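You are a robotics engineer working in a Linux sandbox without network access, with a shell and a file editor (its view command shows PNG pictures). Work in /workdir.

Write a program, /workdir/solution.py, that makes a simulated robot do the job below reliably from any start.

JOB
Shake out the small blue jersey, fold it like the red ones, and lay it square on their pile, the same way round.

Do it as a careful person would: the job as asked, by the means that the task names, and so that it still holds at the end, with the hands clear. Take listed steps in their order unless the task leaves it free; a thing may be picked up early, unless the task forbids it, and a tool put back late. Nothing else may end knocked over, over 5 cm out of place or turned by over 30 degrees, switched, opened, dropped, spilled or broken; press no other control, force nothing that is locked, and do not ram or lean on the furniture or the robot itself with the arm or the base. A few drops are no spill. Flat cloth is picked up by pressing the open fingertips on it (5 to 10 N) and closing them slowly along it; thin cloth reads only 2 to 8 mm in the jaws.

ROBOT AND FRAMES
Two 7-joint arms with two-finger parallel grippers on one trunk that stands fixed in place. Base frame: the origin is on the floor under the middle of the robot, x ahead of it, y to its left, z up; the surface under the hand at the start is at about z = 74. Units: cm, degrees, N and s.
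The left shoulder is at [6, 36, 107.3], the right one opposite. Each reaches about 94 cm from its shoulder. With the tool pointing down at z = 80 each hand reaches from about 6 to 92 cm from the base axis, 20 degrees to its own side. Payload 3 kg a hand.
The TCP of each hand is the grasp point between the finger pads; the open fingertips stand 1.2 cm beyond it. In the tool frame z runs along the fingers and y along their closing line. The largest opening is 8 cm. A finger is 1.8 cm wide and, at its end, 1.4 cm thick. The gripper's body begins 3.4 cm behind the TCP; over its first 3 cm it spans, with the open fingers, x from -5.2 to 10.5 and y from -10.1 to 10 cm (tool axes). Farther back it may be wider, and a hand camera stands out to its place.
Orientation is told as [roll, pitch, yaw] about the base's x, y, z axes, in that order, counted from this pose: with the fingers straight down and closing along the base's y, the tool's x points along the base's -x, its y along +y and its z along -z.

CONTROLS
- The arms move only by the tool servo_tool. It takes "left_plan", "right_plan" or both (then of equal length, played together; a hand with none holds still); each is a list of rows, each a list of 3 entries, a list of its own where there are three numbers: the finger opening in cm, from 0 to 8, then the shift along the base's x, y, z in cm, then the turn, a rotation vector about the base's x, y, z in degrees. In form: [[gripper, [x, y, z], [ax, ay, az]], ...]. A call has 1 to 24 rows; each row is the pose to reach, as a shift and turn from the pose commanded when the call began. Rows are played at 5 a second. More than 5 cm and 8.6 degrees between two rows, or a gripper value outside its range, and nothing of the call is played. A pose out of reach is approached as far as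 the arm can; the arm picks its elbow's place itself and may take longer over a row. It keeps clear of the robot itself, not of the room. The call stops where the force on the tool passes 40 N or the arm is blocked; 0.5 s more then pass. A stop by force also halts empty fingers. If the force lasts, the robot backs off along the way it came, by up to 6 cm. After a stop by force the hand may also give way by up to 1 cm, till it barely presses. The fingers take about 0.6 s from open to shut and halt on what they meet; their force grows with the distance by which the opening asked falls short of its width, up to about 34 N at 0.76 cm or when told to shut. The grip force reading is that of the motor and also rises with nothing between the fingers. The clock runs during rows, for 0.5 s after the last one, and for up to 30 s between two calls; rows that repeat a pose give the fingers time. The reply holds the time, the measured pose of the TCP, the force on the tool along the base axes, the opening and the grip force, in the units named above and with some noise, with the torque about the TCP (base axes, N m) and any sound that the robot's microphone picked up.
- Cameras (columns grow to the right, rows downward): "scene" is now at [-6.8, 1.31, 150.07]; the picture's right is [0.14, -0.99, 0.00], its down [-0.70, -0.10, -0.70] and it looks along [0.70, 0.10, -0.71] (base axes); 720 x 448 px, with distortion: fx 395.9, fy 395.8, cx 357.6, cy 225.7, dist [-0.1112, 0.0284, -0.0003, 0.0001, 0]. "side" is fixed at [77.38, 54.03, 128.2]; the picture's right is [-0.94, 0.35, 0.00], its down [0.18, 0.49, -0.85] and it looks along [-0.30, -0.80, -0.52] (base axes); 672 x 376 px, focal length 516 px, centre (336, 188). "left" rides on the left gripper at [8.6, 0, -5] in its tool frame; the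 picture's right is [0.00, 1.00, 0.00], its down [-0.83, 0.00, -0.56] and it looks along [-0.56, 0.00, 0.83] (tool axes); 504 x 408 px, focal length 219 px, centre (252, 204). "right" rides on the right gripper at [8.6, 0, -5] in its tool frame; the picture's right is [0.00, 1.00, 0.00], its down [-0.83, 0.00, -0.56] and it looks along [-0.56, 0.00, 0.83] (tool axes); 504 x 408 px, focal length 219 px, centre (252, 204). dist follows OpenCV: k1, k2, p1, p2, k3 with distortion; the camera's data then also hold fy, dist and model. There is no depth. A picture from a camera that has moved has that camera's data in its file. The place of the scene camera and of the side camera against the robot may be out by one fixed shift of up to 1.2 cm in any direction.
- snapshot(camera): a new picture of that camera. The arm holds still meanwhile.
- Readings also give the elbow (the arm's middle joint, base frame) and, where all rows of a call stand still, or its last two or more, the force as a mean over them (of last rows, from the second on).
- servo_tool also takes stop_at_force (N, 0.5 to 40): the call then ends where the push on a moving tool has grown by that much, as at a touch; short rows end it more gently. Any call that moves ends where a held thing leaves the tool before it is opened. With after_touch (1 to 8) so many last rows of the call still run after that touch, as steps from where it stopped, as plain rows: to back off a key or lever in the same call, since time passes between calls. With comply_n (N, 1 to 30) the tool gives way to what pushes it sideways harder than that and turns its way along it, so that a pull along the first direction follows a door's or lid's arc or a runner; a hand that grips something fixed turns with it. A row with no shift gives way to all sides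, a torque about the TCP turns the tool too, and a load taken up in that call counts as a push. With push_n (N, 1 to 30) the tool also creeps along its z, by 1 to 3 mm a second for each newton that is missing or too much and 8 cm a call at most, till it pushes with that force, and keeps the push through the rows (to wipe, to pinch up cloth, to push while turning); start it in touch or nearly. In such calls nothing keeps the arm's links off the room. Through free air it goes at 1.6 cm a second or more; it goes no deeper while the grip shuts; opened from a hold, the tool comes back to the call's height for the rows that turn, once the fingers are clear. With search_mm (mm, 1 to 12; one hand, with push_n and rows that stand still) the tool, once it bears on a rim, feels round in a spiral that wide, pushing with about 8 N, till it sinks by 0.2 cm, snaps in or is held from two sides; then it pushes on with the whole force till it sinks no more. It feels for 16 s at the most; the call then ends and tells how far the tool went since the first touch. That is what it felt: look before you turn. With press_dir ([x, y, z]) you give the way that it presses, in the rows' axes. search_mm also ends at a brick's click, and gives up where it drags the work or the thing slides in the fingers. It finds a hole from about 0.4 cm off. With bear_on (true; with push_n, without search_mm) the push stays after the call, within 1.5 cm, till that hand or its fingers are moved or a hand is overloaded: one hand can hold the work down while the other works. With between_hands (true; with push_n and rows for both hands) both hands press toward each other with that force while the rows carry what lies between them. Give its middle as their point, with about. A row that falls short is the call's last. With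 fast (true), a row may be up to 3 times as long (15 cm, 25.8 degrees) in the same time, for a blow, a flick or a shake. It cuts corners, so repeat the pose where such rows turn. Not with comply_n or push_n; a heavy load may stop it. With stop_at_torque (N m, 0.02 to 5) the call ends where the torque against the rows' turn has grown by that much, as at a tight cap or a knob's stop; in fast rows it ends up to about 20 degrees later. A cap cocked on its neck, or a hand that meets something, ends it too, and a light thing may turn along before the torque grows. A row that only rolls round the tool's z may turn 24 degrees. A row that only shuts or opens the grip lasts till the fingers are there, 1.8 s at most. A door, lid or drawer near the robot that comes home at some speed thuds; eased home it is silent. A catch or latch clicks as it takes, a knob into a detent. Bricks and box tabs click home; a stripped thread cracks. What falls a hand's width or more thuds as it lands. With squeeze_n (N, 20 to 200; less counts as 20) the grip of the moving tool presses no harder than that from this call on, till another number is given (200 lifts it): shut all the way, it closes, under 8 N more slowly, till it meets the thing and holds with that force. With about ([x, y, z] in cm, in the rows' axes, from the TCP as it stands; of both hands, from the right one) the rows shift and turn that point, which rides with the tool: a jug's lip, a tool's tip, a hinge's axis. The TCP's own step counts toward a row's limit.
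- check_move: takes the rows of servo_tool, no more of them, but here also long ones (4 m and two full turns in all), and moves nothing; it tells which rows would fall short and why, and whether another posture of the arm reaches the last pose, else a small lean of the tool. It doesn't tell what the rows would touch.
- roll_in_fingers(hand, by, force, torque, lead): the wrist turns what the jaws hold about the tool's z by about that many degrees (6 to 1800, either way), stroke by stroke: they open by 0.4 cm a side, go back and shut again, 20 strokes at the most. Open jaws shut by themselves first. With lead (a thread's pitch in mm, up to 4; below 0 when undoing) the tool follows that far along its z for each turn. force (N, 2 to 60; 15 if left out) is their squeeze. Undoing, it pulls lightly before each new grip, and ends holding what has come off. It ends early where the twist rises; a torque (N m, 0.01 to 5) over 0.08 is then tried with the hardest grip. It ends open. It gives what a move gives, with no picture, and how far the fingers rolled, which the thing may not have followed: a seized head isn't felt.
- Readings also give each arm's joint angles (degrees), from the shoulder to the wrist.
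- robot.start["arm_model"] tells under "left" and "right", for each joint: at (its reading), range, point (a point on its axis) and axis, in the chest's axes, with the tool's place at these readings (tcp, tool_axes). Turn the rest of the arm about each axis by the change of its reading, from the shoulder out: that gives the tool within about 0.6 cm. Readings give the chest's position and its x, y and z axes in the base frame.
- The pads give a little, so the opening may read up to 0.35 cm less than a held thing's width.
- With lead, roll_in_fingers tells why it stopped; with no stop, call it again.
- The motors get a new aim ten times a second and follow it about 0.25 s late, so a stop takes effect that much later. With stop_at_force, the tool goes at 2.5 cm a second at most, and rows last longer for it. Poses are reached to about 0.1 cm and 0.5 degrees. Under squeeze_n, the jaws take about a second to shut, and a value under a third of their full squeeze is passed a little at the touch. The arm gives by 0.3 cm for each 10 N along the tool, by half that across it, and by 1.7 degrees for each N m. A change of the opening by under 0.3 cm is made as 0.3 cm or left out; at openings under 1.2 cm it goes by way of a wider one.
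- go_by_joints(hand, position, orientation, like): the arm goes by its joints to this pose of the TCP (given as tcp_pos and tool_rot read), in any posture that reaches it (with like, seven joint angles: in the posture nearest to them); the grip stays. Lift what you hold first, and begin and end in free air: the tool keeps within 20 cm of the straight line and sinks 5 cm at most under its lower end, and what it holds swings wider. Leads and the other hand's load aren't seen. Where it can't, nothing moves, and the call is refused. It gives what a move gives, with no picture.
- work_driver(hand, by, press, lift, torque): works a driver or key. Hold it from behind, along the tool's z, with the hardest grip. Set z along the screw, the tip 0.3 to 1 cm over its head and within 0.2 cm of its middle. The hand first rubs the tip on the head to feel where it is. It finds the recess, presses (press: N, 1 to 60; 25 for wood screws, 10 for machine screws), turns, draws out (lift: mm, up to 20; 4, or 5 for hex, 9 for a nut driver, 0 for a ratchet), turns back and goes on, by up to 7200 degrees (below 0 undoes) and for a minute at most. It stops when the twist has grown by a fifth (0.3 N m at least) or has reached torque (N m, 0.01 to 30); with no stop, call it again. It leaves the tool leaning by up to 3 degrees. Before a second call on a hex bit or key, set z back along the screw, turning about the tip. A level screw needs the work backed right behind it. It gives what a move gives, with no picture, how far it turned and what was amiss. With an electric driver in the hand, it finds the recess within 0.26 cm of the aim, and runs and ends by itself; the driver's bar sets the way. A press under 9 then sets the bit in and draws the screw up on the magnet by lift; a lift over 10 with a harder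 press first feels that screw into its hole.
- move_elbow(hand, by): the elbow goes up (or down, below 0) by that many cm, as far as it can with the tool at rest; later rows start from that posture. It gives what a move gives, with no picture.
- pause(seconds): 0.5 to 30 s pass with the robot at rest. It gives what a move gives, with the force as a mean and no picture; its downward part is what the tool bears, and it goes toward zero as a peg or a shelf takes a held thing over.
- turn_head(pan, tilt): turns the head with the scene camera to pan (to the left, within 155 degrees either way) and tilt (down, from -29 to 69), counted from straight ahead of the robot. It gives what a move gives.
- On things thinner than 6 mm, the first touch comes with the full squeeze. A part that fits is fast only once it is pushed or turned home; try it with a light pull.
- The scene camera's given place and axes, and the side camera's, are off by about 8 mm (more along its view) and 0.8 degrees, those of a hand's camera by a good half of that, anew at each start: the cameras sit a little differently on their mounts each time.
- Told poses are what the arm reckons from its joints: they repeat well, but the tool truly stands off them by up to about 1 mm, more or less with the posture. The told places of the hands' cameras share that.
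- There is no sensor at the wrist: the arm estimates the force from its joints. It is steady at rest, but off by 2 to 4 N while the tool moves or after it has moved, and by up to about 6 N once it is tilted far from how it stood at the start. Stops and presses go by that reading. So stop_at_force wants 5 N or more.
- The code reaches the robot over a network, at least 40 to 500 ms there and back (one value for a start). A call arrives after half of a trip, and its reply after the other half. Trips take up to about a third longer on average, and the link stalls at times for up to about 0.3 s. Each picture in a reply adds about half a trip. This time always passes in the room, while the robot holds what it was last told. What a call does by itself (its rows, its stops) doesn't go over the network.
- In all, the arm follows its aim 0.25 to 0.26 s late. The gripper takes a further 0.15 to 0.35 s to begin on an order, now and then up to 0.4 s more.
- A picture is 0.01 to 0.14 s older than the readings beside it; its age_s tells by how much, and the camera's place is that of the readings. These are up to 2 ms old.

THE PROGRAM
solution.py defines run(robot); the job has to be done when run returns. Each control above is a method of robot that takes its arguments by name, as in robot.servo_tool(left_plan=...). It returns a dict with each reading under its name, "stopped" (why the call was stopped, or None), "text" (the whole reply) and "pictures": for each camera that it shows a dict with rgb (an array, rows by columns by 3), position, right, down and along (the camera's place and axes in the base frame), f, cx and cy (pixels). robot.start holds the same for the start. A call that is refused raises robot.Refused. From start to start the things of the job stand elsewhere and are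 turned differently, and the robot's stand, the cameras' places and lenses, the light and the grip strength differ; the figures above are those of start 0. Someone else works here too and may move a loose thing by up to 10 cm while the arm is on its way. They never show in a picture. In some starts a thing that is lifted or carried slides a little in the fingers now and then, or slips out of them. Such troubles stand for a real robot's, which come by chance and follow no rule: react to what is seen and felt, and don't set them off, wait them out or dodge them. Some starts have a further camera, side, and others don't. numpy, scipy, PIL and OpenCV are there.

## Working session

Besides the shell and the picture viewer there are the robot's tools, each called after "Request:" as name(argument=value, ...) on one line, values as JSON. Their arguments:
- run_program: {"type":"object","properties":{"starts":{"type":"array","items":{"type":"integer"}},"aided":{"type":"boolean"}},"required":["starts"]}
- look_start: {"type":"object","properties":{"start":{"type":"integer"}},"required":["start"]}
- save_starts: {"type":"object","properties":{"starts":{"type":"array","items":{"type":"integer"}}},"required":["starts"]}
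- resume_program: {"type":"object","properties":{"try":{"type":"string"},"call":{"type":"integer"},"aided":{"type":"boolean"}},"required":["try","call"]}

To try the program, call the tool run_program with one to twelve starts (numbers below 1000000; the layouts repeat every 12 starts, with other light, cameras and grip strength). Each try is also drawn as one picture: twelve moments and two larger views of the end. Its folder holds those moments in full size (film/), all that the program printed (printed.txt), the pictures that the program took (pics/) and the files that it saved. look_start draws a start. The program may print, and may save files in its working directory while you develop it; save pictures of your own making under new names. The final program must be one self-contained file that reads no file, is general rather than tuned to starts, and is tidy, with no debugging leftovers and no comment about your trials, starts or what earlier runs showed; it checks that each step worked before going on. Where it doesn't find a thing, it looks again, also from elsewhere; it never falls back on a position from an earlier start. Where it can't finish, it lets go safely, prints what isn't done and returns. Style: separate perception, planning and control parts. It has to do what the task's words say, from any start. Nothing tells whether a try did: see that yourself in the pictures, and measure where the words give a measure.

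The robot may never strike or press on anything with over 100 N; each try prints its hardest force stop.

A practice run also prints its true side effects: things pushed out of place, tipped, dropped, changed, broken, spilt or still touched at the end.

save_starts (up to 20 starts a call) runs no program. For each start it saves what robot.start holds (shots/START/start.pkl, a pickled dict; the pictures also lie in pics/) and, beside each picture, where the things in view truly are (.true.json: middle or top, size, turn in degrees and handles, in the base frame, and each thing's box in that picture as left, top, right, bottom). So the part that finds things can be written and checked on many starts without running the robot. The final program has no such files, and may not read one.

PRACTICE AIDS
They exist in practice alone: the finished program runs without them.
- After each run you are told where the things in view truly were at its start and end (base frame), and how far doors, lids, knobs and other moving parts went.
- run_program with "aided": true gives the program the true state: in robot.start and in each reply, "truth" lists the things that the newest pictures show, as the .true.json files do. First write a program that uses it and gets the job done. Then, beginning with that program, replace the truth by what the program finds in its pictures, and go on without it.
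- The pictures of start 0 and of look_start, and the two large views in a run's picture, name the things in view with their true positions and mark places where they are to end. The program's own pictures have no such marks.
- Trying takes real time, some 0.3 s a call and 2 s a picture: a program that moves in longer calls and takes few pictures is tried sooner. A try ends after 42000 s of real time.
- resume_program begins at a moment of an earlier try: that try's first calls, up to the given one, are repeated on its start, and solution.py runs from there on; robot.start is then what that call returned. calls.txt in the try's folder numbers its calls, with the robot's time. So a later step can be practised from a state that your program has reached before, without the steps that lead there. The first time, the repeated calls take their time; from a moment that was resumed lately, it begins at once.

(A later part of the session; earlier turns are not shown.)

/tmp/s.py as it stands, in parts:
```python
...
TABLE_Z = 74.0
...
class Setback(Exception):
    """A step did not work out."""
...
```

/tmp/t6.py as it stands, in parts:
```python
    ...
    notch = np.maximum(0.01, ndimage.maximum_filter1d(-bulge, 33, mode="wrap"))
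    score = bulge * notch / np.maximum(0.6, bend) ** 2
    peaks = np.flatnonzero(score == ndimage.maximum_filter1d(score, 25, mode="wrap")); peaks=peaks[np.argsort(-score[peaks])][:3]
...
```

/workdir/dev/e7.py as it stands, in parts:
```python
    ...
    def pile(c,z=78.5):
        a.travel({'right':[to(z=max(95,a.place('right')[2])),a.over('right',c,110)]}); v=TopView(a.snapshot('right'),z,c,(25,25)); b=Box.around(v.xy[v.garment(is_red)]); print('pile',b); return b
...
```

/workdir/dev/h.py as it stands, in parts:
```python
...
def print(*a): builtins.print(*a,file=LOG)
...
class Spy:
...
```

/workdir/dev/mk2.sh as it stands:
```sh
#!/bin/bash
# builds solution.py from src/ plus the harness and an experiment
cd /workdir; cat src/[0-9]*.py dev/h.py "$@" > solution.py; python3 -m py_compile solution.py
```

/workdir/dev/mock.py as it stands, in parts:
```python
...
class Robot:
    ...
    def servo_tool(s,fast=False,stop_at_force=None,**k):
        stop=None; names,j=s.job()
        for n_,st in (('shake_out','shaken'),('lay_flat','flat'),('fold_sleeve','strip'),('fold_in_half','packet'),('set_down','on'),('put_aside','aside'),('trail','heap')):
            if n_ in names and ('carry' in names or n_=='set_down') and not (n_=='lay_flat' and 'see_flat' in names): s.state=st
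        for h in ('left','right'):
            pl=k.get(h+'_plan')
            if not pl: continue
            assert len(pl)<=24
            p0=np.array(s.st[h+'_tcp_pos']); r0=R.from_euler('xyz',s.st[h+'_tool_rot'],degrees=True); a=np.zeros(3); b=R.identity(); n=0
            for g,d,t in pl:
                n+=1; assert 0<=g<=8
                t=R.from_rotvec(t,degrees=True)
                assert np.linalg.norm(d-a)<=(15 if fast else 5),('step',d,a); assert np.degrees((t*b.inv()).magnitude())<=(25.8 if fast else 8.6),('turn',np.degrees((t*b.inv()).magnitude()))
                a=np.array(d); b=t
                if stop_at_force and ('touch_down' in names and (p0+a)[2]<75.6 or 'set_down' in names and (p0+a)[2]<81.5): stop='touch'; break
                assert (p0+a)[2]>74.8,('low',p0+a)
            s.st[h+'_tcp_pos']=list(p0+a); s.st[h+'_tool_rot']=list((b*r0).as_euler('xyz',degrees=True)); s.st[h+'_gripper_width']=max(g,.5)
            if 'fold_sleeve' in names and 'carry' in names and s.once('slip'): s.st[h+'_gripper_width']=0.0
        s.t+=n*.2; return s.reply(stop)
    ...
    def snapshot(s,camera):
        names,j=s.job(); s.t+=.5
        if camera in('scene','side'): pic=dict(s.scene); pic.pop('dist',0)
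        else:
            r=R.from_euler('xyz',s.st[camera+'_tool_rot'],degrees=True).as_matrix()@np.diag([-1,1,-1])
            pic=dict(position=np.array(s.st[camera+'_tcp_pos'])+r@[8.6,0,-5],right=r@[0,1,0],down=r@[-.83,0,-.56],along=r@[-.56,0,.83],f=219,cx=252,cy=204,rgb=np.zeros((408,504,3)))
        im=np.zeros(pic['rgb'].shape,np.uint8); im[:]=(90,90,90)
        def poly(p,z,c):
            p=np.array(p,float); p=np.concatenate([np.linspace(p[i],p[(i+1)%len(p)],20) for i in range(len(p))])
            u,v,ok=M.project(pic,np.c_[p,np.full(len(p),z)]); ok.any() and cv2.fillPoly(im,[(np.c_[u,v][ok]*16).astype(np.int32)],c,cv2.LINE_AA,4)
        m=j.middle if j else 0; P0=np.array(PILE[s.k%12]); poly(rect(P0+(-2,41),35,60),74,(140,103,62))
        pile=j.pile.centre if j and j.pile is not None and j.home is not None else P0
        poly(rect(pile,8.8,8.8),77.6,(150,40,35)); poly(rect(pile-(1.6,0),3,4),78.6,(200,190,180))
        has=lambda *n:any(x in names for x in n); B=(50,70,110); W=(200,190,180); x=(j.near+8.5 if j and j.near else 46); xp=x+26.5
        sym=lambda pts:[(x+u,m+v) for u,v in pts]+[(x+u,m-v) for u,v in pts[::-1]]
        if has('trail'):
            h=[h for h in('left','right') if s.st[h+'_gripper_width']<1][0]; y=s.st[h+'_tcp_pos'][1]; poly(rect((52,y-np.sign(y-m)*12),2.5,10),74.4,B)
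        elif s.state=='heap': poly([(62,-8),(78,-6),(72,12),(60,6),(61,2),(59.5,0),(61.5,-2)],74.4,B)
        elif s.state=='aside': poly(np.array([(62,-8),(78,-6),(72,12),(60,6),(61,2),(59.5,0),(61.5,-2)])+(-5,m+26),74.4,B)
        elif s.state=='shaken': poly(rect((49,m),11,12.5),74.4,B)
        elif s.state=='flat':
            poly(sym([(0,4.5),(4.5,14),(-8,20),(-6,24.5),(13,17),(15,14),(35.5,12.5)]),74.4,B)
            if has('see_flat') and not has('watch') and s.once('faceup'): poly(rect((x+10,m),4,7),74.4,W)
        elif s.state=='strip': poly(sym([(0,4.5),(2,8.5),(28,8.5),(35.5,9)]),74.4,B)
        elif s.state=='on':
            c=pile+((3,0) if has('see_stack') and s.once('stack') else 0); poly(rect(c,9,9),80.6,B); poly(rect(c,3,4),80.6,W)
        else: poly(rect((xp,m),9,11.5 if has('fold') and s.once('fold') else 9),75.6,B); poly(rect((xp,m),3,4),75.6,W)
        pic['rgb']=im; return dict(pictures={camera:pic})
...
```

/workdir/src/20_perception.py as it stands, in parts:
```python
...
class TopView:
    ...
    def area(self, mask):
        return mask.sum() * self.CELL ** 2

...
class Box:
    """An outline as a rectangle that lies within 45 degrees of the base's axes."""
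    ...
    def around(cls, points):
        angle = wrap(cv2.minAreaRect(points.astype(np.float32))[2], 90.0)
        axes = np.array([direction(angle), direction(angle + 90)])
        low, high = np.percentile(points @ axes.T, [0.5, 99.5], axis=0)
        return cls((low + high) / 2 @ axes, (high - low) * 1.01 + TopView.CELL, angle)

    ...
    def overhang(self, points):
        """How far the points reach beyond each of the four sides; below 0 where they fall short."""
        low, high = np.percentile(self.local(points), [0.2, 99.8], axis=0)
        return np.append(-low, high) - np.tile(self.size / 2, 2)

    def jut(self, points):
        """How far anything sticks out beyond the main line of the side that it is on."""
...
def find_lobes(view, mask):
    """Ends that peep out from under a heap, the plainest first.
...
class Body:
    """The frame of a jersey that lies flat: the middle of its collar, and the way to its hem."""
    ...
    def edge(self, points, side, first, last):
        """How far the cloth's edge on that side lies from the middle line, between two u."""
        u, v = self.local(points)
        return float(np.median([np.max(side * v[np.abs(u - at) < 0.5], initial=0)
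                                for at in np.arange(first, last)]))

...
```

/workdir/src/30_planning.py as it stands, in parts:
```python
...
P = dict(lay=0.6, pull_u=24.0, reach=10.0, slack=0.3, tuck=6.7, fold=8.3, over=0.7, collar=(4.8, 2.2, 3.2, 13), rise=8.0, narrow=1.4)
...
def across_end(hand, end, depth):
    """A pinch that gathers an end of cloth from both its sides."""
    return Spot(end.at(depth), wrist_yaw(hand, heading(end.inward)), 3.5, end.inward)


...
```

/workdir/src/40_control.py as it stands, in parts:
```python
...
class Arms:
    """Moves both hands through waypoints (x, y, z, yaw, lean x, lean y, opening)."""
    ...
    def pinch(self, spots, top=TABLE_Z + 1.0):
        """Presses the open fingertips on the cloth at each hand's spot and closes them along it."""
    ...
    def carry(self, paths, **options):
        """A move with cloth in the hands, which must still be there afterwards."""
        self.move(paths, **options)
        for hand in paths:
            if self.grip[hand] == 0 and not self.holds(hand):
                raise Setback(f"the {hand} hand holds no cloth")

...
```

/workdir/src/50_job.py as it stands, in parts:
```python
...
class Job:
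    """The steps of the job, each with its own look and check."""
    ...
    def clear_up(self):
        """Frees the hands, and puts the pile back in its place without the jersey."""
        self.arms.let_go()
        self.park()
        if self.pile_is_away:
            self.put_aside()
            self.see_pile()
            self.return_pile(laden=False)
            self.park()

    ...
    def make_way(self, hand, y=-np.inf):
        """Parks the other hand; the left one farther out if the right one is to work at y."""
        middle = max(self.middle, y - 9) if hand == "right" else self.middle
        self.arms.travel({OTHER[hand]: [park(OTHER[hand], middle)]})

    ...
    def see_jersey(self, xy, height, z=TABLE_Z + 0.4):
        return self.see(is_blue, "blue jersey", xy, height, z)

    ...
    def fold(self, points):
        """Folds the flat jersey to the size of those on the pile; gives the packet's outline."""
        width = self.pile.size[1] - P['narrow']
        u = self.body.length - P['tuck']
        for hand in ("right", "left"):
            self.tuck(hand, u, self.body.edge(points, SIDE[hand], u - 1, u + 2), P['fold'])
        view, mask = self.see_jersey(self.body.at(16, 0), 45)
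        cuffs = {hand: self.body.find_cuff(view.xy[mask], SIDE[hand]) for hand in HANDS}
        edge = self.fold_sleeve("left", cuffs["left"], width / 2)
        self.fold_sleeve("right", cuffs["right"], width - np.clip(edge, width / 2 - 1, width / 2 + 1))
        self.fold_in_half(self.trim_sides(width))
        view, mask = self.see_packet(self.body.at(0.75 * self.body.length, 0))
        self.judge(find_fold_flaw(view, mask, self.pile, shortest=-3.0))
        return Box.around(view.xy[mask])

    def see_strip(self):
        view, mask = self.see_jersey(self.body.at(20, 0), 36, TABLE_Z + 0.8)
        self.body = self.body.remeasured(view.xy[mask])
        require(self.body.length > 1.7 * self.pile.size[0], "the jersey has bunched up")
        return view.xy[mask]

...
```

```bash
cd /workdir; sed -i 's/np.maximum(0.6, bend) \*\* 2/np.maximum(0.5, bend) ** 2/' src/20_perception.py; sed -i 's/np.maximum(0.6, bend)/np.maximum(0.5, bend)/' /tmp/t6.py; python3 /tmp/t6.py | awk '{print $1,$2,$3,$7,$8,$9}' | column -c 200
cat > dev/w.py <<'E'

# ---- logging wrappers
def _short(x):
    if isinstance(x,np.ndarray) and x.size>6: return f'<{x.shape}>'
    if isinstance(x,(tuple,list)): return [_short(i) for i in x]
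    if isinstance(x,TopView): return '<view>'
    if isinstance(x,(float,np.floating)): return round(float(x),1)
    return x
def _wrap(name,stage=True):
    f=getattr(Job,name)
    def g(s,*a,**k):
        if stage: print('STAGE',name,*[_short(i) for i in a],k or '')
        r=f(s,*a,**k)
        if r is not None: print('  ->',name,_short(r))
        if name=='survey': print('survey',s.pile,s.collar_side,s.pile_top,'-',s.middle,s.near)
        if name in('see_flat','see_strip'):
            print('  body',s.body,'\n  L',np.array([s.body.edge(r,1,u,u+1) for u in range(3,35,2)]),'\n  R',np.array([s.body.edge(r,-1,u,u+1) for u in range(3,35,2)]))
        if name in('see_packet','see_stack'):
            v,m=r; b=Box.around(v.xy[m]); print(' ',name,b,'fill',round(v.area(m)/b.size.prod(),2),'jut',round(b.jut(v.xy[m]),1),'over',s.pile.overhang(v.xy[m]) if name=='see_stack' else '')
        if name=='see_pile': print('  pile',s.pile)
        return r
    setattr(Job,name,g)
for _n in 'survey take_cuffs shake_out lay_flat see_flat tuck fold_sleeve trim_sides fold_in_half fetch_pile see_stack return_pile put_aside clear_up see_packet'.split(): _wrap(_n)
for _n in 'take_an_end trail see_strip see_pile'.split(): _wrap(_n,False)
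_edge=Body.edge
def _logged_edge(s,points,side,first,last):
    e=_edge(s,points,side,first,last)
    if (first,last)==(5,16): print('  edge',side,round(e,1))
    return e
Body.edge=_logged_edge
E
cat > dev/e13.py <<'E'
STARTS={24:[59.1,17.52],25:[62.01,25.61],26:[48.53,17.09],27:[49.74,21.03],28:[61.43,18.75],29:[51.17,8.7],30:[54.73,26.71],31:[63.76,28.03],32:[57.41,9.47],33:[61.44,28.67],34:[54.88,22.56],35:[67.79,13.58]}
A_=dict(pull_u=21.0,slack=1.0); B_=dict(pull_u=24.0,slack=0.3); C_=dict(pull_u=27.0,slack=0.0)
V={24:dict(B_,lay=0.6,fault='stack'),25:dict(B_,lay=1.8,rise=10.0),26:dict(B_,lay=3.0),27:dict(B_,lay=1.8,fault='face'),
   28:dict(A_,lay=0.6),29:dict(A_,lay=1.8,rise=10.0),30:dict(A_,lay=3.0),31:dict(A_,lay=3.0,rise=10.0),
   32:dict(C_,lay=0.6,rise=10.0),33:dict(C_,lay=1.8),34:dict(C_,lay=3.0),35:dict(B_,lay=0.6,fault='fold')}
class Enough(BaseException): pass
_run=run
def run(robot):
    import traceback
    k=min(STARTS,key=lambda i:np.linalg.norm(np.subtract(STARTS[i],robot.start['left_tcp_pos'][:2]))); robot=Spy(robot); robot.joints=True
    P.update(fault=None); P.update(V[k]); print(k,P)
    cam='side' if 'side' in robot.start['pictures'] else 'scene'
    keep={n:getattr(Job,n) for n in('judge','see_flat','take_an_end','RETRY_UNTIL')}; carry=Arms.carry; st=dict(snap=False,fault=P['fault'],end=False,stack=False)
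    def c2(s,paths,**o):
        try: carry(s,paths,**o)
        finally:
            if st['snap']: s.snapshot(cam)
    def judge(s,flaw):
        print('JUDGE',flaw)
        if st['fault']==('stack' if s.pile_is_away else 'fold'):
            st.update(fault=None,end=True,snap=True); raise Setback('injected')
    def see_flat(s):
        st['snap']=False; r=keep['see_flat'](s); st['snap']=True
        if st['end']: raise Enough()
        return r
    def take_an_end(s,face_up):
        st['snap']=False
        if st['fault']!='face': return keep['take_an_end'](s,face_up)
        st['fault']=None
        view,mask=s.see_jersey(None,26); s.make_way('left'); s.arms.pinch({'left':across_end('left',find_lobes(view,mask)[0],1.3)},TABLE_Z+2.5); return 'left'
    Arms.carry=c2; Job.judge=judge; Job.see_flat=see_flat; Job.take_an_end=take_an_end; Job.RETRY_UNTIL=400 if P['fault'] in('stack','fold') else 210
    try: _run(robot)
    except Enough: print('enough')
    except Exception: print(traceback.format_exc())
    finally:
        Arms.carry=carry
        for n,f in keep.items(): setattr(Job,n,f)
E
sed -i '/^STARTS={0/d' dev/h.py
dev/mk2.sh dev/w.py dev/e13.py && python3 dev/mock.py 24 25 26 27 28 29 30 31 32 33 34 35; grep -v '^  #' /tmp/mock/log.txt | head -120 | cut -c1-220; grep -n -i 'traceback\|Setback\|done' /tmp/mock/log.txt
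```

```text
24 t 371
25 t 274
26 t 277
27 t 276
28 t 275
29 t 277
30 t 275
31 t 275
32 t 278
33 t 274
34 t 275
35 t 231
24 {'lay': 0.6, 'pull_u': 24.0, 'reach': 10.0, 'slack': 0.3, 'tuck': 6.7, 'fold': 8.3, 'over': 0.7, 'collar': (4.8, 2.2, 3.2, 13), 'rise': 8.0, 'narrow': 1.4, 'fault': 'stack'}
STAGE survey 
  -> see_pile ['<view>', '<(400, 500)>']
  pile Box(centre=array([ 67.4, -40.6]), size=array([18.2, 18.4]), yaw=0.0)
survey Box(centre=array([ 67.4, -40.6]), size=array([18.2, 18.4]), yaw=0.0) [1. 0.] 78.60000000000007 - 2.8813266378620668 38.0
STAGE take_cuffs False 
  -> take_an_end right
  -> trail [End(tip=array([51.9, -3.1]), inward=array([-0., -1.])), True]
STAGE shake_out 
STAGE lay_flat 
STAGE see_flat 
  -> see_flat <(28892, 2)>
  body Body(collar=array([46.8,  2.9]), down=array([ 1., -0.]), length=np.float64(35.1792141140712)) 
  L [21.  20.2 19.4 18.6 17.8 17.  14.4 13.8 13.6 13.6 13.4 13.2 13.  13.  12.8 12.6] 
  R [21.  20.2 19.4 18.6 17.8 17.  14.4 13.8 13.6 13.6 13.4 13.2 13.  13.  12.8 12.6]
  -> lay_flat <(28892, 2)>
STAGE tuck right 28.5 13.0 8.3 
STAGE tuck left 28.5 13.0 8.3 
STAGE fold_sleeve left End(tip=array([39.6, 25.1]), inward=array([ 0.9, -0.4])) 8.5 
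  edge 1 8.4
  -> fold_sleeve 8.4
STAGE fold_sleeve right End(tip=array([ 39.6, -19.3]), inward=array([0.9, 0.4])) 8.6 
  edge -1 8.4
  -> fold_sleeve 8.4
STAGE trim_sides 17.0 
  -> see_strip <(14877, 2)>
  body Body(collar=array([46.8,  2.9]), down=array([ 1., -0.]), length=np.float64(34.975749957745954)) 
  L [8.4 8.4 8.4 8.4 8.4 8.4 8.4 8.4 8.4 8.4 8.4 8.4 8.4 8.4 8.6 8.8] 
  R [8.4 8.4 8.4 8.4 8.4 8.4 8.4 8.4 8.4 8.4 8.4 8.4 8.4 8.4 8.6 8.8]
  -> trim_sides <(14877, 2)>
STAGE fold_in_half <(14877, 2)> 
STAGE see_packet [73.1  2.9] 
  -> see_packet ['<view>', '<(400, 500)>']
  see_packet Box(centre=array([73.1,  2.9]), size=array([18.4, 18.4]), yaw=0.0) fill 0.98 jut 0.0 over 
JUDGE None
STAGE fetch_pile Box(centre=array([73.1,  2.9]), size=array([18.4, 18.4]), yaw=0.0) 
  -> see_pile ['<view>', '<(400, 500)>']
  pile Box(centre=array([ 67.3, -40.6]), size=array([18.2, 18.4]), yaw=0.0)
  -> see_pile ['<view>', '<(400, 500)>']
  pile Box(centre=array([ 67.2, -19.5]), size=array([18.2, 18.4]), yaw=0.0)
  -> see_pile ['<view>', '<(400, 500)>']
  pile Box(centre=array([ 43.6, -19.5]), size=array([18.4, 18.4]), yaw=0.0)
  -> see_pile ['<view>', '<(400, 500)>']
  pile Box(centre=array([43.5,  2.9]), size=array([18.2, 18.4]), yaw=0.0)
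STAGE see_packet [73.1  2.9] 
  -> see_packet ['<view>', '<(400, 500)>']
  see_packet Box(centre=array([73.1,  2.9]), size=array([18.4, 18.4]), yaw=0.0) fill 0.98 jut 0.0 over 
STAGE see_stack 
  -> see_stack ['<view>', '<(400, 500)>']
  see_stack Box(centre=array([43.4,  2.9]), size=array([18.2, 18.4]), yaw=0.0) fill 0.98 jut 0.0 over [-0.1 -0.2 -0.3 -0.2]
JUDGE None
Setback: injected.
STAGE clear_up 
STAGE put_aside 
  -> see_pile ['<view>', '<(400, 500)>']
  pile Box(centre=array([43.4,  2.9]), size=array([18.2, 18.4]), yaw=0.0)
STAGE return_pile {'laden': False}
  -> see_pile ['<view>', '<(400, 500)>']
  pile Box(centre=array([ 67.3, -40.6]), size=array([18.2, 18.4]), yaw=0.0)
STAGE take_cuffs False 
  -> take_an_end right
  -> trail [End(tip=array([51.9, -3.1]), inward=array([-0., -1.])), True]
STAGE shake_out 
STAGE lay_flat 
STAGE see_flat 
  -> see_flat <(28892, 2)>
  body Body(collar=array([46.8,  2.9]), down=array([ 1., -0.]), length=np.float64(35.1792141140712)) 
  L [21.  20.2 19.4 18.6 17.8 17.  14.4 13.8 13.6 13.6 13.4 13.2 13.  13.  12.8 12.6] 
  R [21.  20.2 19.4 18.6 17.8 17.  14.4 13.8 13.6 13.6 13.4 13.2 13.  13.  12.8 12.6]
enough
25 {'lay': 1.8, 'pull_u': 24.0, 'reach': 10.0, 'slack': 0.3, 'tuck': 6.7, 'fold': 8.3, 'over': 0.7, 'collar': (4.8, 2.2, 3.2, 13), 'rise': 10.0, 'narrow': 1.4, 'fault': None}
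STAGE survey 
  -> see_pile ['<view>', '<(400, 500)>']
  pile Box(centre=array([ 62.5, -35.6]), size=array([18.2, 18.4]), yaw=0.0)
survey Box(centre=array([ 62.5, -35.6]), size=array([18.2, 18.4]), yaw=0.0) [1. 0.] 78.60000000000007 - 7.902479721901813 38.0
STAGE take_cuffs False 
  -> take_an_end right
  -> trail [End(tip=array([51.9,  1.9]), inward=array([-0., -1.])), True]
STAGE shake_out 
STAGE lay_flat 
STAGE see_flat 
  -> see_flat <(28892, 2)>
  body Body(collar=array([46.8,  8. ]), down=array([ 1., -0.]), length=np.float64(35.1792141140712)) 
  L [21.  20.2 19.4 18.6 17.8 17.  14.4 13.8 13.6 13.6 13.4 13.2 13.  13.  12.8 12.6] 
  R [21.  20.2 19.4 18.6 17.8 17.  14.4 13.8 13.6 13.6 13.4 13.2 13.  13.  12.8 12.6]
  -> lay_flat <(28892, 2)>
STAGE tuck right 28.5 13.0 8.3 
STAGE tuck left 28.5 13.0 8.3 
STAGE fold_sleeve left End(tip=array([39.6, 30.1]), inward=array([ 0.9, -0.4])) 8.5 
  edge 1 8.4
  -> fold_sleeve 8.4
STAGE fold_sleeve right End(tip=array([ 39.6, -14.3]), inward=array([0.9, 0.4])) 8.6 
  edge -1 8.6
  -> fold_sleeve 8.6
STAGE trim_sides 17.0 
  -> see_strip <(14877, 2)>
  body Body(collar=array([46.8,  8. ]), down=array([ 1., -0.]), length=np.float64(34.975749957745954)) 
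  L [8.4 8.4 8.4 8.4 8.4 8.4 8.4 8.4 8.4 8.4 8.4 8.4 8.4 8.4 8.6 8.8] 
  R [8.4 8.4 8.4 8.4 8.4 8.4 8.4 8.4 8.4 8.4 8.4 8.4 8.4 8.4 8.6 8.8]
  -> trim_sides <(14877, 2)>
STAGE fold_in_half <(14877, 2)> 
STAGE see_packet [73.1  7.9] 
  -> see_packet ['<view>', '<(400, 500)>']
  see_packet Box(centre=array([73.1,  7.9]), size=array([18.4, 18.4]), yaw=0.0) fill 0.98 jut 0.0 over 
JUDGE None
STAGE fetch_pile Box(centre=array([73.1,  7.9]), size=array([18.4, 18.4]), yaw=0.0) 
  -> see_pile ['<view>', '<(400, 500)>']
  pile Box(centre=array([ 62.4, -35.6]), size=array([18.2, 18.4]), yaw=0.0)
  -> see_pile ['<view>', '<(400, 500)>']
  pile Box(centre=array([ 62.3, -14.5]), size=array([18.2, 18.4]), yaw=0.0)
  -> see_pile ['<view>', '<(400, 500)>']
  pile Box(centre=array([ 43.6, -14.5]), size=array([18.4, 18.4]), yaw=0.0)
  -> see_pile ['<view>', '<(400, 500)>']
  pile Box(centre=array([43.5,  7.9]), size=array([18.2, 18.4]), yaw=0.0)
STAGE see_packet [73.1  7.9] 
  -> see_packet ['<view>', '<(400, 500)>']
  see_packet Box(centre=array([73.1,  7.9]), size=array([18.4, 18.4]), yaw=0.0) fill 0.98 jut 0.0 over 
STAGE see_stack 
  -> see_stack ['<view>', '<(400, 500)>']
  see_stack Box(centre=array([43.4,  7.9]), size=array([18.2, 18.4]), yaw=0.0) fill 0.98 jut 0.0 over [-0.1 -0.2 -0.3 -0.2]
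189:Setback: injected.
468:Done.
669:Done.
869:Done.
1070:Done.
1271:Done.
1472:Done.
1673:Done.
1875:Done.
2076:Done.
2277:Done.
2413:Setback: injected.bash: column: command not found
```

```bash
cd /workdir; python3 /tmp/t6.py | cut -c1-70; cp -r src keep/src018
```

```text
/012/0 * s0.489 b0.40 n0.31 bend0.49 |   s0.308 b0.25 n0.31 bend0.20 |
/012/1 * s0.382 b0.34 n0.28 bend0.47 |   s0.262 b0.24 n0.28 bend0.21 |
012/10 * s0.464 b0.39 n0.32 bend0.52 |   s0.284 b0.22 n0.32 bend0.18 |
012/11 * s0.541 b0.40 n0.34 bend0.50 |   s0.335 b0.25 n0.34 bend0.20 |
/012/2 * s0.495 b0.39 n0.32 bend0.49 |   s0.307 b0.24 n0.32 bend0.22 |
/012/3 * s0.408 b0.39 n0.26 bend0.47 |   s0.238 b0.23 n0.26 bend0.21 |
/012/4 * s0.392 b0.41 n0.25 bend0.51 |   s0.216 b0.22 n0.25 bend0.17 |
/012/5 * s0.527 b0.41 n0.32 bend0.49 |   s0.322 b0.25 n0.32 bend0.19 |
/012/6 * s0.501 b0.39 n0.32 bend0.49 |   s0.332 b0.26 n0.32 bend0.20 |
/012/7 * s0.543 b0.40 n0.34 bend0.48 |   s0.344 b0.25 n0.34 bend0.21 |
/012/8 * s0.504 b0.39 n0.33 bend0.49 |   s0.328 b0.25 n0.33 bend0.22 |
/012/9 * s0.311 b0.38 n0.20 bend0.49 |   s0.158 b0.19 n0.20 bend0.19 |
014/12 * s0.500 b0.40 n0.31 bend0.48 |   s0.304 b0.24 n0.31 bend0.19 |
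014/13 * s0.430 b0.36 n0.30 bend0.48 |   s0.255 b0.21 n0.30 bend0.18 |
014/14 * s0.514 b0.40 n0.33 bend0.50 |   s0.309 b0.24 n0.33 bend0.18 |
014/15 * s0.440 b0.37 n0.30 bend0.44 |   s0.321 b0.27 n0.30 bend0.23 |
014/16 * s0.475 b0.38 n0.31 bend0.49 |   s0.303 b0.24 n0.31 bend0.20 |
014/17 * s0.512 b0.39 n0.33 bend0.50 |   s0.321 b0.25 n0.33 bend0.16 |
014/18 * s0.440 b0.37 n0.29 bend0.48 |   s0.292 b0.25 n0.29 bend0.20 |
014/19 * s0.445 b0.37 n0.30 bend0.48 |   s0.294 b0.25 n0.30 bend0.21 |
014/20 * s0.515 b0.40 n0.32 bend0.49 |   s0.324 b0.25 n0.32 bend0.18 |
014/21 * s0.498 b0.37 n0.33 bend0.46 |   s0.350 b0.26 n0.33 bend0.25 |
014/22 * s0.202 b0.36 n0.14 bend0.49 |   s0.145 b0.36 n0.16 bend0.63 |
014/23 * s0.433 b0.39 n0.28 bend0.49 |   s0.237 b0.21 n0.28 bend0.18 |
```

Request:
run_program(starts=[24,25,26,27,28,29,30,31,32,33,34,35], aided=true)

```text
start 24: the program ran to its end; ended at 481 s after 248 calls; force stops 0; side effects: none; picture: runs/019_start24/film.png
truly, at the start (base frame, cm): small blue jersey middle [69.5, 1.0, 76.2], its own corners (two of the hem, then the upper outer ends) [[63.6, -0.8, 74.2], [62.0, 4.6, 74.2], [71.2, 4.2, 75.4], [76.9, 1.1, 75.7]], the middle of its top edge [68.2, 13.1, 74.2], 20% lying open; folded red jersey middle [67.5, -40.6, 77.8], turned -89.0 degrees; folded red jersey middle [67.0, -41.0, 75.3], turned -91.0 degrees; hall light switch middle [55.0, -59.6, 110.9], turned to 50.0 degrees (shut 0.0, open 50.0)
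truly, at the end (base frame, cm): small blue jersey middle [58.9, 3.1, 74.6], its own corners (two of the hem, then the upper outer ends) [[42.4, 21.1, 74.5], [40.8, -13.4, 74.7], [50.8, -12.4, 75.5], [50.6, 17.3, 76.4]], the middle of its top edge [46.7, 2.4, 74.3], 79% lying open
truly, parts that move: hall light switch turns from 0 (shut) to 50 (open) degrees: 50 at the start, 50 to 50 on the way, 50 at the end

start 25: the program ran to its end; ended at 336 s after 172 calls; force stops 0; side effects: none; picture: runs/019_start25/film.png
truly, at the start (base frame, cm): small blue jersey middle [63.2, 9.1, 76.2], its own corners (two of the hem, then the upper outer ends) [[57.1, 10.1, 74.2], [57.9, 15.6, 74.2], [66.1, 11.3, 75.4], [69.9, 5.9, 75.7]], the middle of its top edge [67.2, 20.6, 74.2], 20% lying open; hall light switch middle [50.0, -54.6, 110.9], turned to 50.0 degrees (shut 0.0, open 50.0); folded red jersey middle [62.5, -35.6, 77.8], turned -89.0 degrees; folded red jersey middle [62.0, -36.0, 75.3], turned -91.0 degrees
truly, at the end (base frame, cm): small blue jersey middle [63.1, -34.9, 80.7], its own corners (two of the hem, then the upper outer ends) [[69.7, -38.6, 80.5], [65.6, -29.5, 79.6], [65.0, -41.9, 79.5], [69.6, -32.2, 79.7]], the middle of its top edge [74.1, -35.9, 80.3], 23% lying open; folded red jersey middle [63.3, -35.2, 77.8], turned -88.0 degrees; folded red jersey middle [63.3, -35.5, 75.3], turned -90.0 degrees
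truly, parts that move: hall light switch turns from 0 (shut) to 50 (open) degrees: 50 at the start, 50 to 50 on the way, 50 at the end

start 26: the program ran to its end; ended at 283 s after 155 calls; force stops 0; side effects: none; picture: runs/019_start26/film.png
truly, at the start (base frame, cm): small blue jersey middle [64.5, -6.6, 76.2], its own corners (two of the hem, then the upper outer ends) [[58.3, -6.2, 74.2], [58.6, -0.7, 74.2], [67.2, -4.2, 75.4], [71.5, -9.1, 75.7]], the middle of its top edge [67.4, 5.2, 74.2], 20% lying open; folded red jersey middle [67.5, -50.6, 77.8], turned -89.0 degrees; folded red jersey middle [67.0, -51.0, 75.3], turned -91.0 degrees; hall light switch middle [55.0, -69.6, 110.9], turned to 50.0 degrees (shut 0.0, open 50.0)
truly, at the end (base frame, cm): small blue jersey middle [68.7, -49.5, 80.7], its own corners (two of the hem, then the upper outer ends) [[75.3, -53.0, 80.5], [74.0, -43.8, 80.4], [74.3, -54.1, 81.0], [71.8, -45.0, 81.1]], the middle of its top edge [78.5, -49.3, 79.7], 23% lying open; folded red jersey middle [68.0, -49.7, 77.8], turned -89.0 degrees; hall light switch middle [55.0, -69.6, 110.9], turned to 50.0 degrees (shut 0.0, open 50.0); folded red jersey middle [68.4, -50.1, 75.3], turned -91.0 degrees
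truly, parts that move: hall light switch turns from 0 (shut) to 50 (open) degrees: 50 at the start, 50 to 50 on the way, 50 at the end

start 27: the program ran to its end; ended at 486 s after 228 calls; force stops 0; side effects: none; picture: runs/019_start27/film.png
truly, at the start (base frame, cm): small blue jersey middle [68.1, -4.0, 76.2], its own corners (two of the hem, then the upper outer ends) [[62.0, -4.6, 74.2], [61.6, 1.0, 74.2], [70.5, -1.3, 75.4], [75.4, -5.5, 75.7]], the middle of its top edge [69.4, 8.1, 74.2], 20% lying open; hall light switch middle [55.0, -59.6, 110.9], turned to 50.0 degrees (shut 0.0, open 50.0); folded red jersey middle [67.5, -40.6, 77.8], turned -89.0 degrees; folded red jersey middle [67.0, -41.0, 75.3], turned -91.0 degrees
truly, at the end (base frame, cm): small blue jersey middle [66.9, -41.1, 80.6], its own corners (two of the hem, then the upper outer ends) [[71.5, -48.2, 80.7], [72.3, -38.2, 79.7], [72.5, -44.7, 80.2], [68.6, -34.9, 82.0]], the middle of its top edge [77.9, -41.0, 78.9], 24% lying open; hall light switch middle [55.0, -59.6, 110.9], turned to 50.0 degrees (shut 0.0, open 50.0); folded red jersey middle [68.5, -40.8, 77.8], turned -87.0 degrees; folded red jersey middle [68.4, -41.1, 75.3], turned -90.0 degrees
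truly, parts that move: hall light switch turns from 0 (shut) to 50 (open) degrees: 50 at the start, 50 to 50 on the way, 50 at the end

start 28: the program ran to its end; ended at 324 s after 169 calls; force stops 0; side effects: none; picture: runs/019_start28/film.png
truly, at the start (base frame, cm): small blue jersey middle [72.6, -5.1, 76.2], its own corners (two of the hem, then the upper outer ends) [[66.5, -6.1, 74.2], [65.6, -0.6, 74.2], [74.7, -2.1, 75.4], [80.0, -5.9, 75.7]], the middle of its top edge [72.9, 7.1, 74.2], 20% lying open; hall light switch middle [60.0, -59.6, 110.9], turned to 50.0 degrees (shut 0.0, open 50.0); folded red jersey middle [72.5, -40.6, 77.8], turned -89.0 degrees; folded red jersey middle [72.0, -41.0, 75.3], turned -91.0 degrees
truly, at the end (base frame, cm): small blue jersey middle [72.8, -39.2, 80.7], its own corners (two of the hem, then the upper outer ends) [[76.9, -41.8, 79.7], [77.1, -35.2, 80.4], [71.7, -47.2, 80.5], [78.0, -33.9, 80.3]], the middle of its top edge [83.3, -40.0, 79.3], 22% lying open; hall light switch middle [60.0, -59.6, 110.9], turned to 50.0 degrees (shut 0.0, open 50.0); folded red jersey middle [74.0, -39.8, 77.8], turned -89.0 degrees; folded red jersey middle [74.0, -40.0, 75.3], turned -91.0 degrees
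truly, parts that move: hall light switch turns from 0 (shut) to 50 (open) degrees: 50 at the start, 50 to 50 on the way, 50 at the end

start 29: the program ran to its end; ended at 326 s after 172 calls; force stops 0; side effects: none; picture: runs/019_start29/film.png
truly, at the start (base frame, cm): small blue jersey middle [76.5, -13.6, 76.2], its own corners (two of the hem, then the upper outer ends) [[70.3, -13.0, 74.2], [70.9, -7.5, 74.2], [79.3, -11.4, 75.4], [83.3, -16.5, 75.7]], the middle of its top edge [79.9, -2.0, 74.2], 20% lying open; folded red jersey middle [72.5, -50.6, 77.8], turned -89.0 degrees; folded red jersey middle [72.0, -51.0, 75.3], turned -91.0 degrees
truly, at the end (base frame, cm): small blue jersey middle [71.8, -51.8, 80.5], its own corners (two of the hem, then the upper outer ends) [[76.9, -57.7, 80.8], [76.4, -46.5, 79.7], [74.1, -57.8, 80.7], [74.7, -47.0, 80.1]], the middle of its top edge [82.0, -53.1, 79.3], 25% lying open; hall light switch middle [60.0, -69.6, 110.9], turned to 50.0 degrees (shut 0.0, open 50.0); folded red jersey middle [73.5, -50.9, 77.8], turned -88.0 degrees; folded red jersey middle [73.5, -51.0, 75.3], turned -91.0 degrees
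truly, parts that move: hall light switch turns from 0 (shut) to 50 (open) degrees: 50 at the start, 50 to 50 on the way, 50 at the end

start 30: the program ran to its end; ended at 304 s after 164 calls; force stops 0; side effects: none; picture: runs/019_start30/film.png
truly, at the start (base frame, cm): small blue jersey middle [71.1, 1.9, 76.2], its own corners (two of the hem, then the upper outer ends) [[65.3, 3.9, 74.2], [67.2, 9.2, 74.2], [74.4, 3.5, 75.4], [77.1, -2.5, 75.7]], the middle of its top edge [77.2, 12.4, 74.2], 20% lying open; folded red jersey middle [67.5, -35.6, 77.8], turned -89.0 degrees; folded red jersey middle [67.0, -36.0, 75.3], turned -91.0 degrees
truly, at the end (base frame, cm): small blue jersey middle [67.3, -35.1, 80.5], its own corners (two of the hem, then the upper outer ends) [[72.0, -38.1, 80.2], [70.7, -30.2, 79.7], [69.1, -43.2, 80.5], [73.3, -29.9, 80.3]], the middle of its top edge [77.4, -35.7, 79.7], 24% lying open; hall light switch middle [55.0, -54.6, 110.9], turned to 50.0 degrees (shut 0.0, open 50.0); folded red jersey middle [68.0, -35.5, 77.8], turned -89.0 degrees; folded red jersey middle [68.2, -35.7, 75.3], turned -91.0 degrees
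truly, parts that move: hall light switch turns from 0 (shut) to 50 (open) degrees: 50 at the start, 50 to 50 on the way, 50 at the end

start 31: the program ran to its end; ended at 365 s after 166 calls; force stops 0; side effects: none; picture: runs/019_start31/film.png
truly, at the start (base frame, cm): small blue jersey middle [69.5, 3.6, 76.2], its own corners (two of the hem, then the upper outer ends) [[63.7, 5.8, 74.2], [65.7, 11.1, 74.2], [72.8, 5.1, 75.4], [75.4, -0.9, 75.7]], the middle of its top edge [75.9, 14.0, 74.2], 20% lying open; hall light switch middle [55.0, -59.6, 110.9], turned to 50.0 degrees (shut 0.0, open 50.0); folded red jersey middle [67.5, -40.6, 77.8], turned -89.0 degrees; folded red jersey middle [67.0, -41.0, 75.3], turned -91.0 degrees
truly, at the end (base frame, cm): small blue jersey middle [67.4, -39.6, 80.7], its own corners (two of the hem, then the upper outer ends) [[71.4, -46.1, 81.2], [74.5, -37.0, 80.0], [67.1, -49.2, 80.4], [70.1, -32.2, 80.7]], the middle of its top edge [76.5, -39.9, 79.8], 22% lying open; hall light switch middle [55.0, -59.6, 110.9], turned to 50.0 degrees (shut 0.0, open 50.0); folded red jersey middle [67.8, -39.9, 77.8], turned -90.0 degrees; folded red jersey middle [67.8, -40.2, 75.3], turned -91.0 degrees
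truly, parts that move: hall light switch turns from 0 (shut) to 50 (open) degrees: 50 at the start, 50 to 50 on the way, 50 at the end

start 32: the program ran to its end; ended at 503 s after 277 calls; force stops 2, the hardest at 40 N; side effects: none; picture: runs/019_start32/film.png
truly, at the start (base frame, cm): small blue jersey middle [70.9, -9.1, 76.2], its own corners (two of the hem, then the upper outer ends) [[64.7, -9.5, 74.2], [64.4, -3.9, 74.2], [73.3, -6.4, 75.4], [78.1, -10.8, 75.7]], the middle of its top edge [72.4, 2.9, 74.2], 20% lying open; folded red jersey middle [67.5, -50.6, 77.8], turned -89.0 degrees; folded red jersey middle [67.0, -51.0, 75.3], turned -91.0 degrees; hall light switch middle [55.0, -69.6, 110.9], turned to 50.0 degrees (shut 0.0, open 50.0)
truly, at the end (base frame, cm): small blue jersey middle [67.0, -49.8, 80.6], its own corners (two of the hem, then the upper outer ends) [[75.0, -53.4, 80.8], [72.6, -43.2, 80.2], [70.4, -53.4, 80.9], [70.5, -46.8, 80.5]], the middle of its top edge [76.7, -50.4, 80.0], 23% lying open; folded red jersey middle [68.2, -50.0, 77.8], turned -88.0 degrees; hall light switch middle [55.0, -69.6, 110.9], turned to 50.0 degrees (shut 0.0, open 50.0); folded red jersey middle [68.0, -50.2, 75.3], turned -90.0 degrees
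truly, parts that move: hall light switch turns from 0 (shut) to 50 (open) degrees: 50 at the start, 50 to 50 on the way, 50 at the end

start 33: the program ran to its end; ended at 352 s after 188 calls; force stops 0; side effects: none; picture: runs/019_start33/film.png
truly, at the start (base frame, cm): small blue jersey middle [66.6, 2.4, 76.2], its own corners (two of the hem, then the upper outer ends) [[60.9, 4.8, 74.2], [63.0, 9.9, 74.2], [70.0, 3.9, 75.4], [72.5, -2.2, 75.7]], the middle of its top edge [73.2, 12.7, 74.2], 20% lying open; folded red jersey middle [62.5, -35.6, 77.8], turned -89.0 degrees; folded red jersey middle [62.0, -36.0, 75.3], turned -91.0 degrees; hall light switch middle [50.0, -54.6, 110.9], turned to 50.0 degrees (shut 0.0, open 50.0)
truly, at the end (base frame, cm): small blue jersey middle [61.9, -35.9, 80.5], its own corners (two of the hem, then the upper outer ends) [[67.7, -42.4, 80.5], [68.9, -33.6, 80.2], [66.1, -37.0, 79.8], [65.7, -31.2, 81.1]], the middle of its top edge [72.2, -34.8, 79.4], 24% lying open; hall light switch middle [50.0, -54.6, 110.9], turned to 50.0 degrees (shut 0.0, open 50.0); folded red jersey middle [63.8, -35.8, 77.8], turned -88.0 degrees; folded red jersey middle [63.6, -36.2, 75.3], turned -90.0 degrees
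truly, parts that move: hall light switch turns from 0 (shut) to 50 (open) degrees: 50 at the start, 50 to 50 on the way, 50 at the end

start 34: the program ran to its end; ended at 332 s after 165 calls; force stops 4, the hardest at 54 N; side effects: none; picture: runs/019_start34/film.png
truly, at the start (base frame, cm): small blue jersey middle [65.7, 4.0, 76.2], its own corners (two of the hem, then the upper outer ends) [[59.7, 5.2, 74.2], [60.9, 10.7, 74.2], [68.8, 5.9, 75.4], [72.3, 0.4, 75.7]], the middle of its top edge [70.5, 15.2, 74.2], 19% lying open; folded red jersey middle [67.5, -40.6, 77.8], turned -89.0 degrees; folded red jersey middle [67.0, -41.0, 75.3], turned -91.0 degrees; hall light switch middle [55.0, -59.6, 110.9], turned to 50.0 degrees (shut 0.0, open 50.0)
truly, at the end (base frame, cm): small blue jersey middle [59.8, 2.5, 74.8], its own corners (two of the hem, then the upper outer ends) [[43.7, 24.7, 74.7], [44.1, -18.8, 75.1], [53.7, -12.3, 74.1], [53.3, 16.9, 75.1]], the middle of its top edge [46.8, 2.1, 74.2], 63% lying open; hall light switch middle [55.0, -59.6, 110.9], turned to 50.0 degrees (shut 0.0, open 50.0); folded red jersey middle [67.5, -40.6, 77.8], turned -89.0 degrees; folded red jersey middle [67.0, -41.0, 75.3], turned -91.0 degrees
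truly, parts that move: hall light switch turns from 0 (shut) to 50 (open) degrees: 50 at the start, 50 to 50 on the way, 50 at the end

start 35: the program ran to its end; ended at 300 s after 160 calls; force stops 0; side effects: none; picture: runs/019_start35/film.png
truly, at the start (base frame, cm): small blue jersey middle [76.1, -5.9, 76.2], its own corners (two of the hem, then the upper outer ends) [[69.9, -5.4, 74.2], [70.5, 0.2, 74.2], [78.9, -3.6, 75.4], [83.0, -8.7, 75.7]], the middle of its top edge [79.5, 5.7, 74.2], 19% lying open; folded red jersey middle [72.5, -50.6, 77.8], turned -89.0 degrees; folded red jersey middle [72.0, -51.0, 75.3], turned -91.0 degrees
truly, at the end (base frame, cm): small blue jersey middle [50.2, 39.6, 76.9], its own corners (two of the hem, then the upper outer ends) [[48.5, 45.0, 77.7], [51.8, 40.0, 79.5], [45.7, 36.8, 79.5], [48.9, 35.0, 74.8]], the middle of its top edge [49.8, 28.7, 74.6], 19% lying open
truly, parts that move: hall light switch turns from 0 (shut) to 50 (open) degrees: 50 at the start, 50 to 50 on the way, 50 at the end
```

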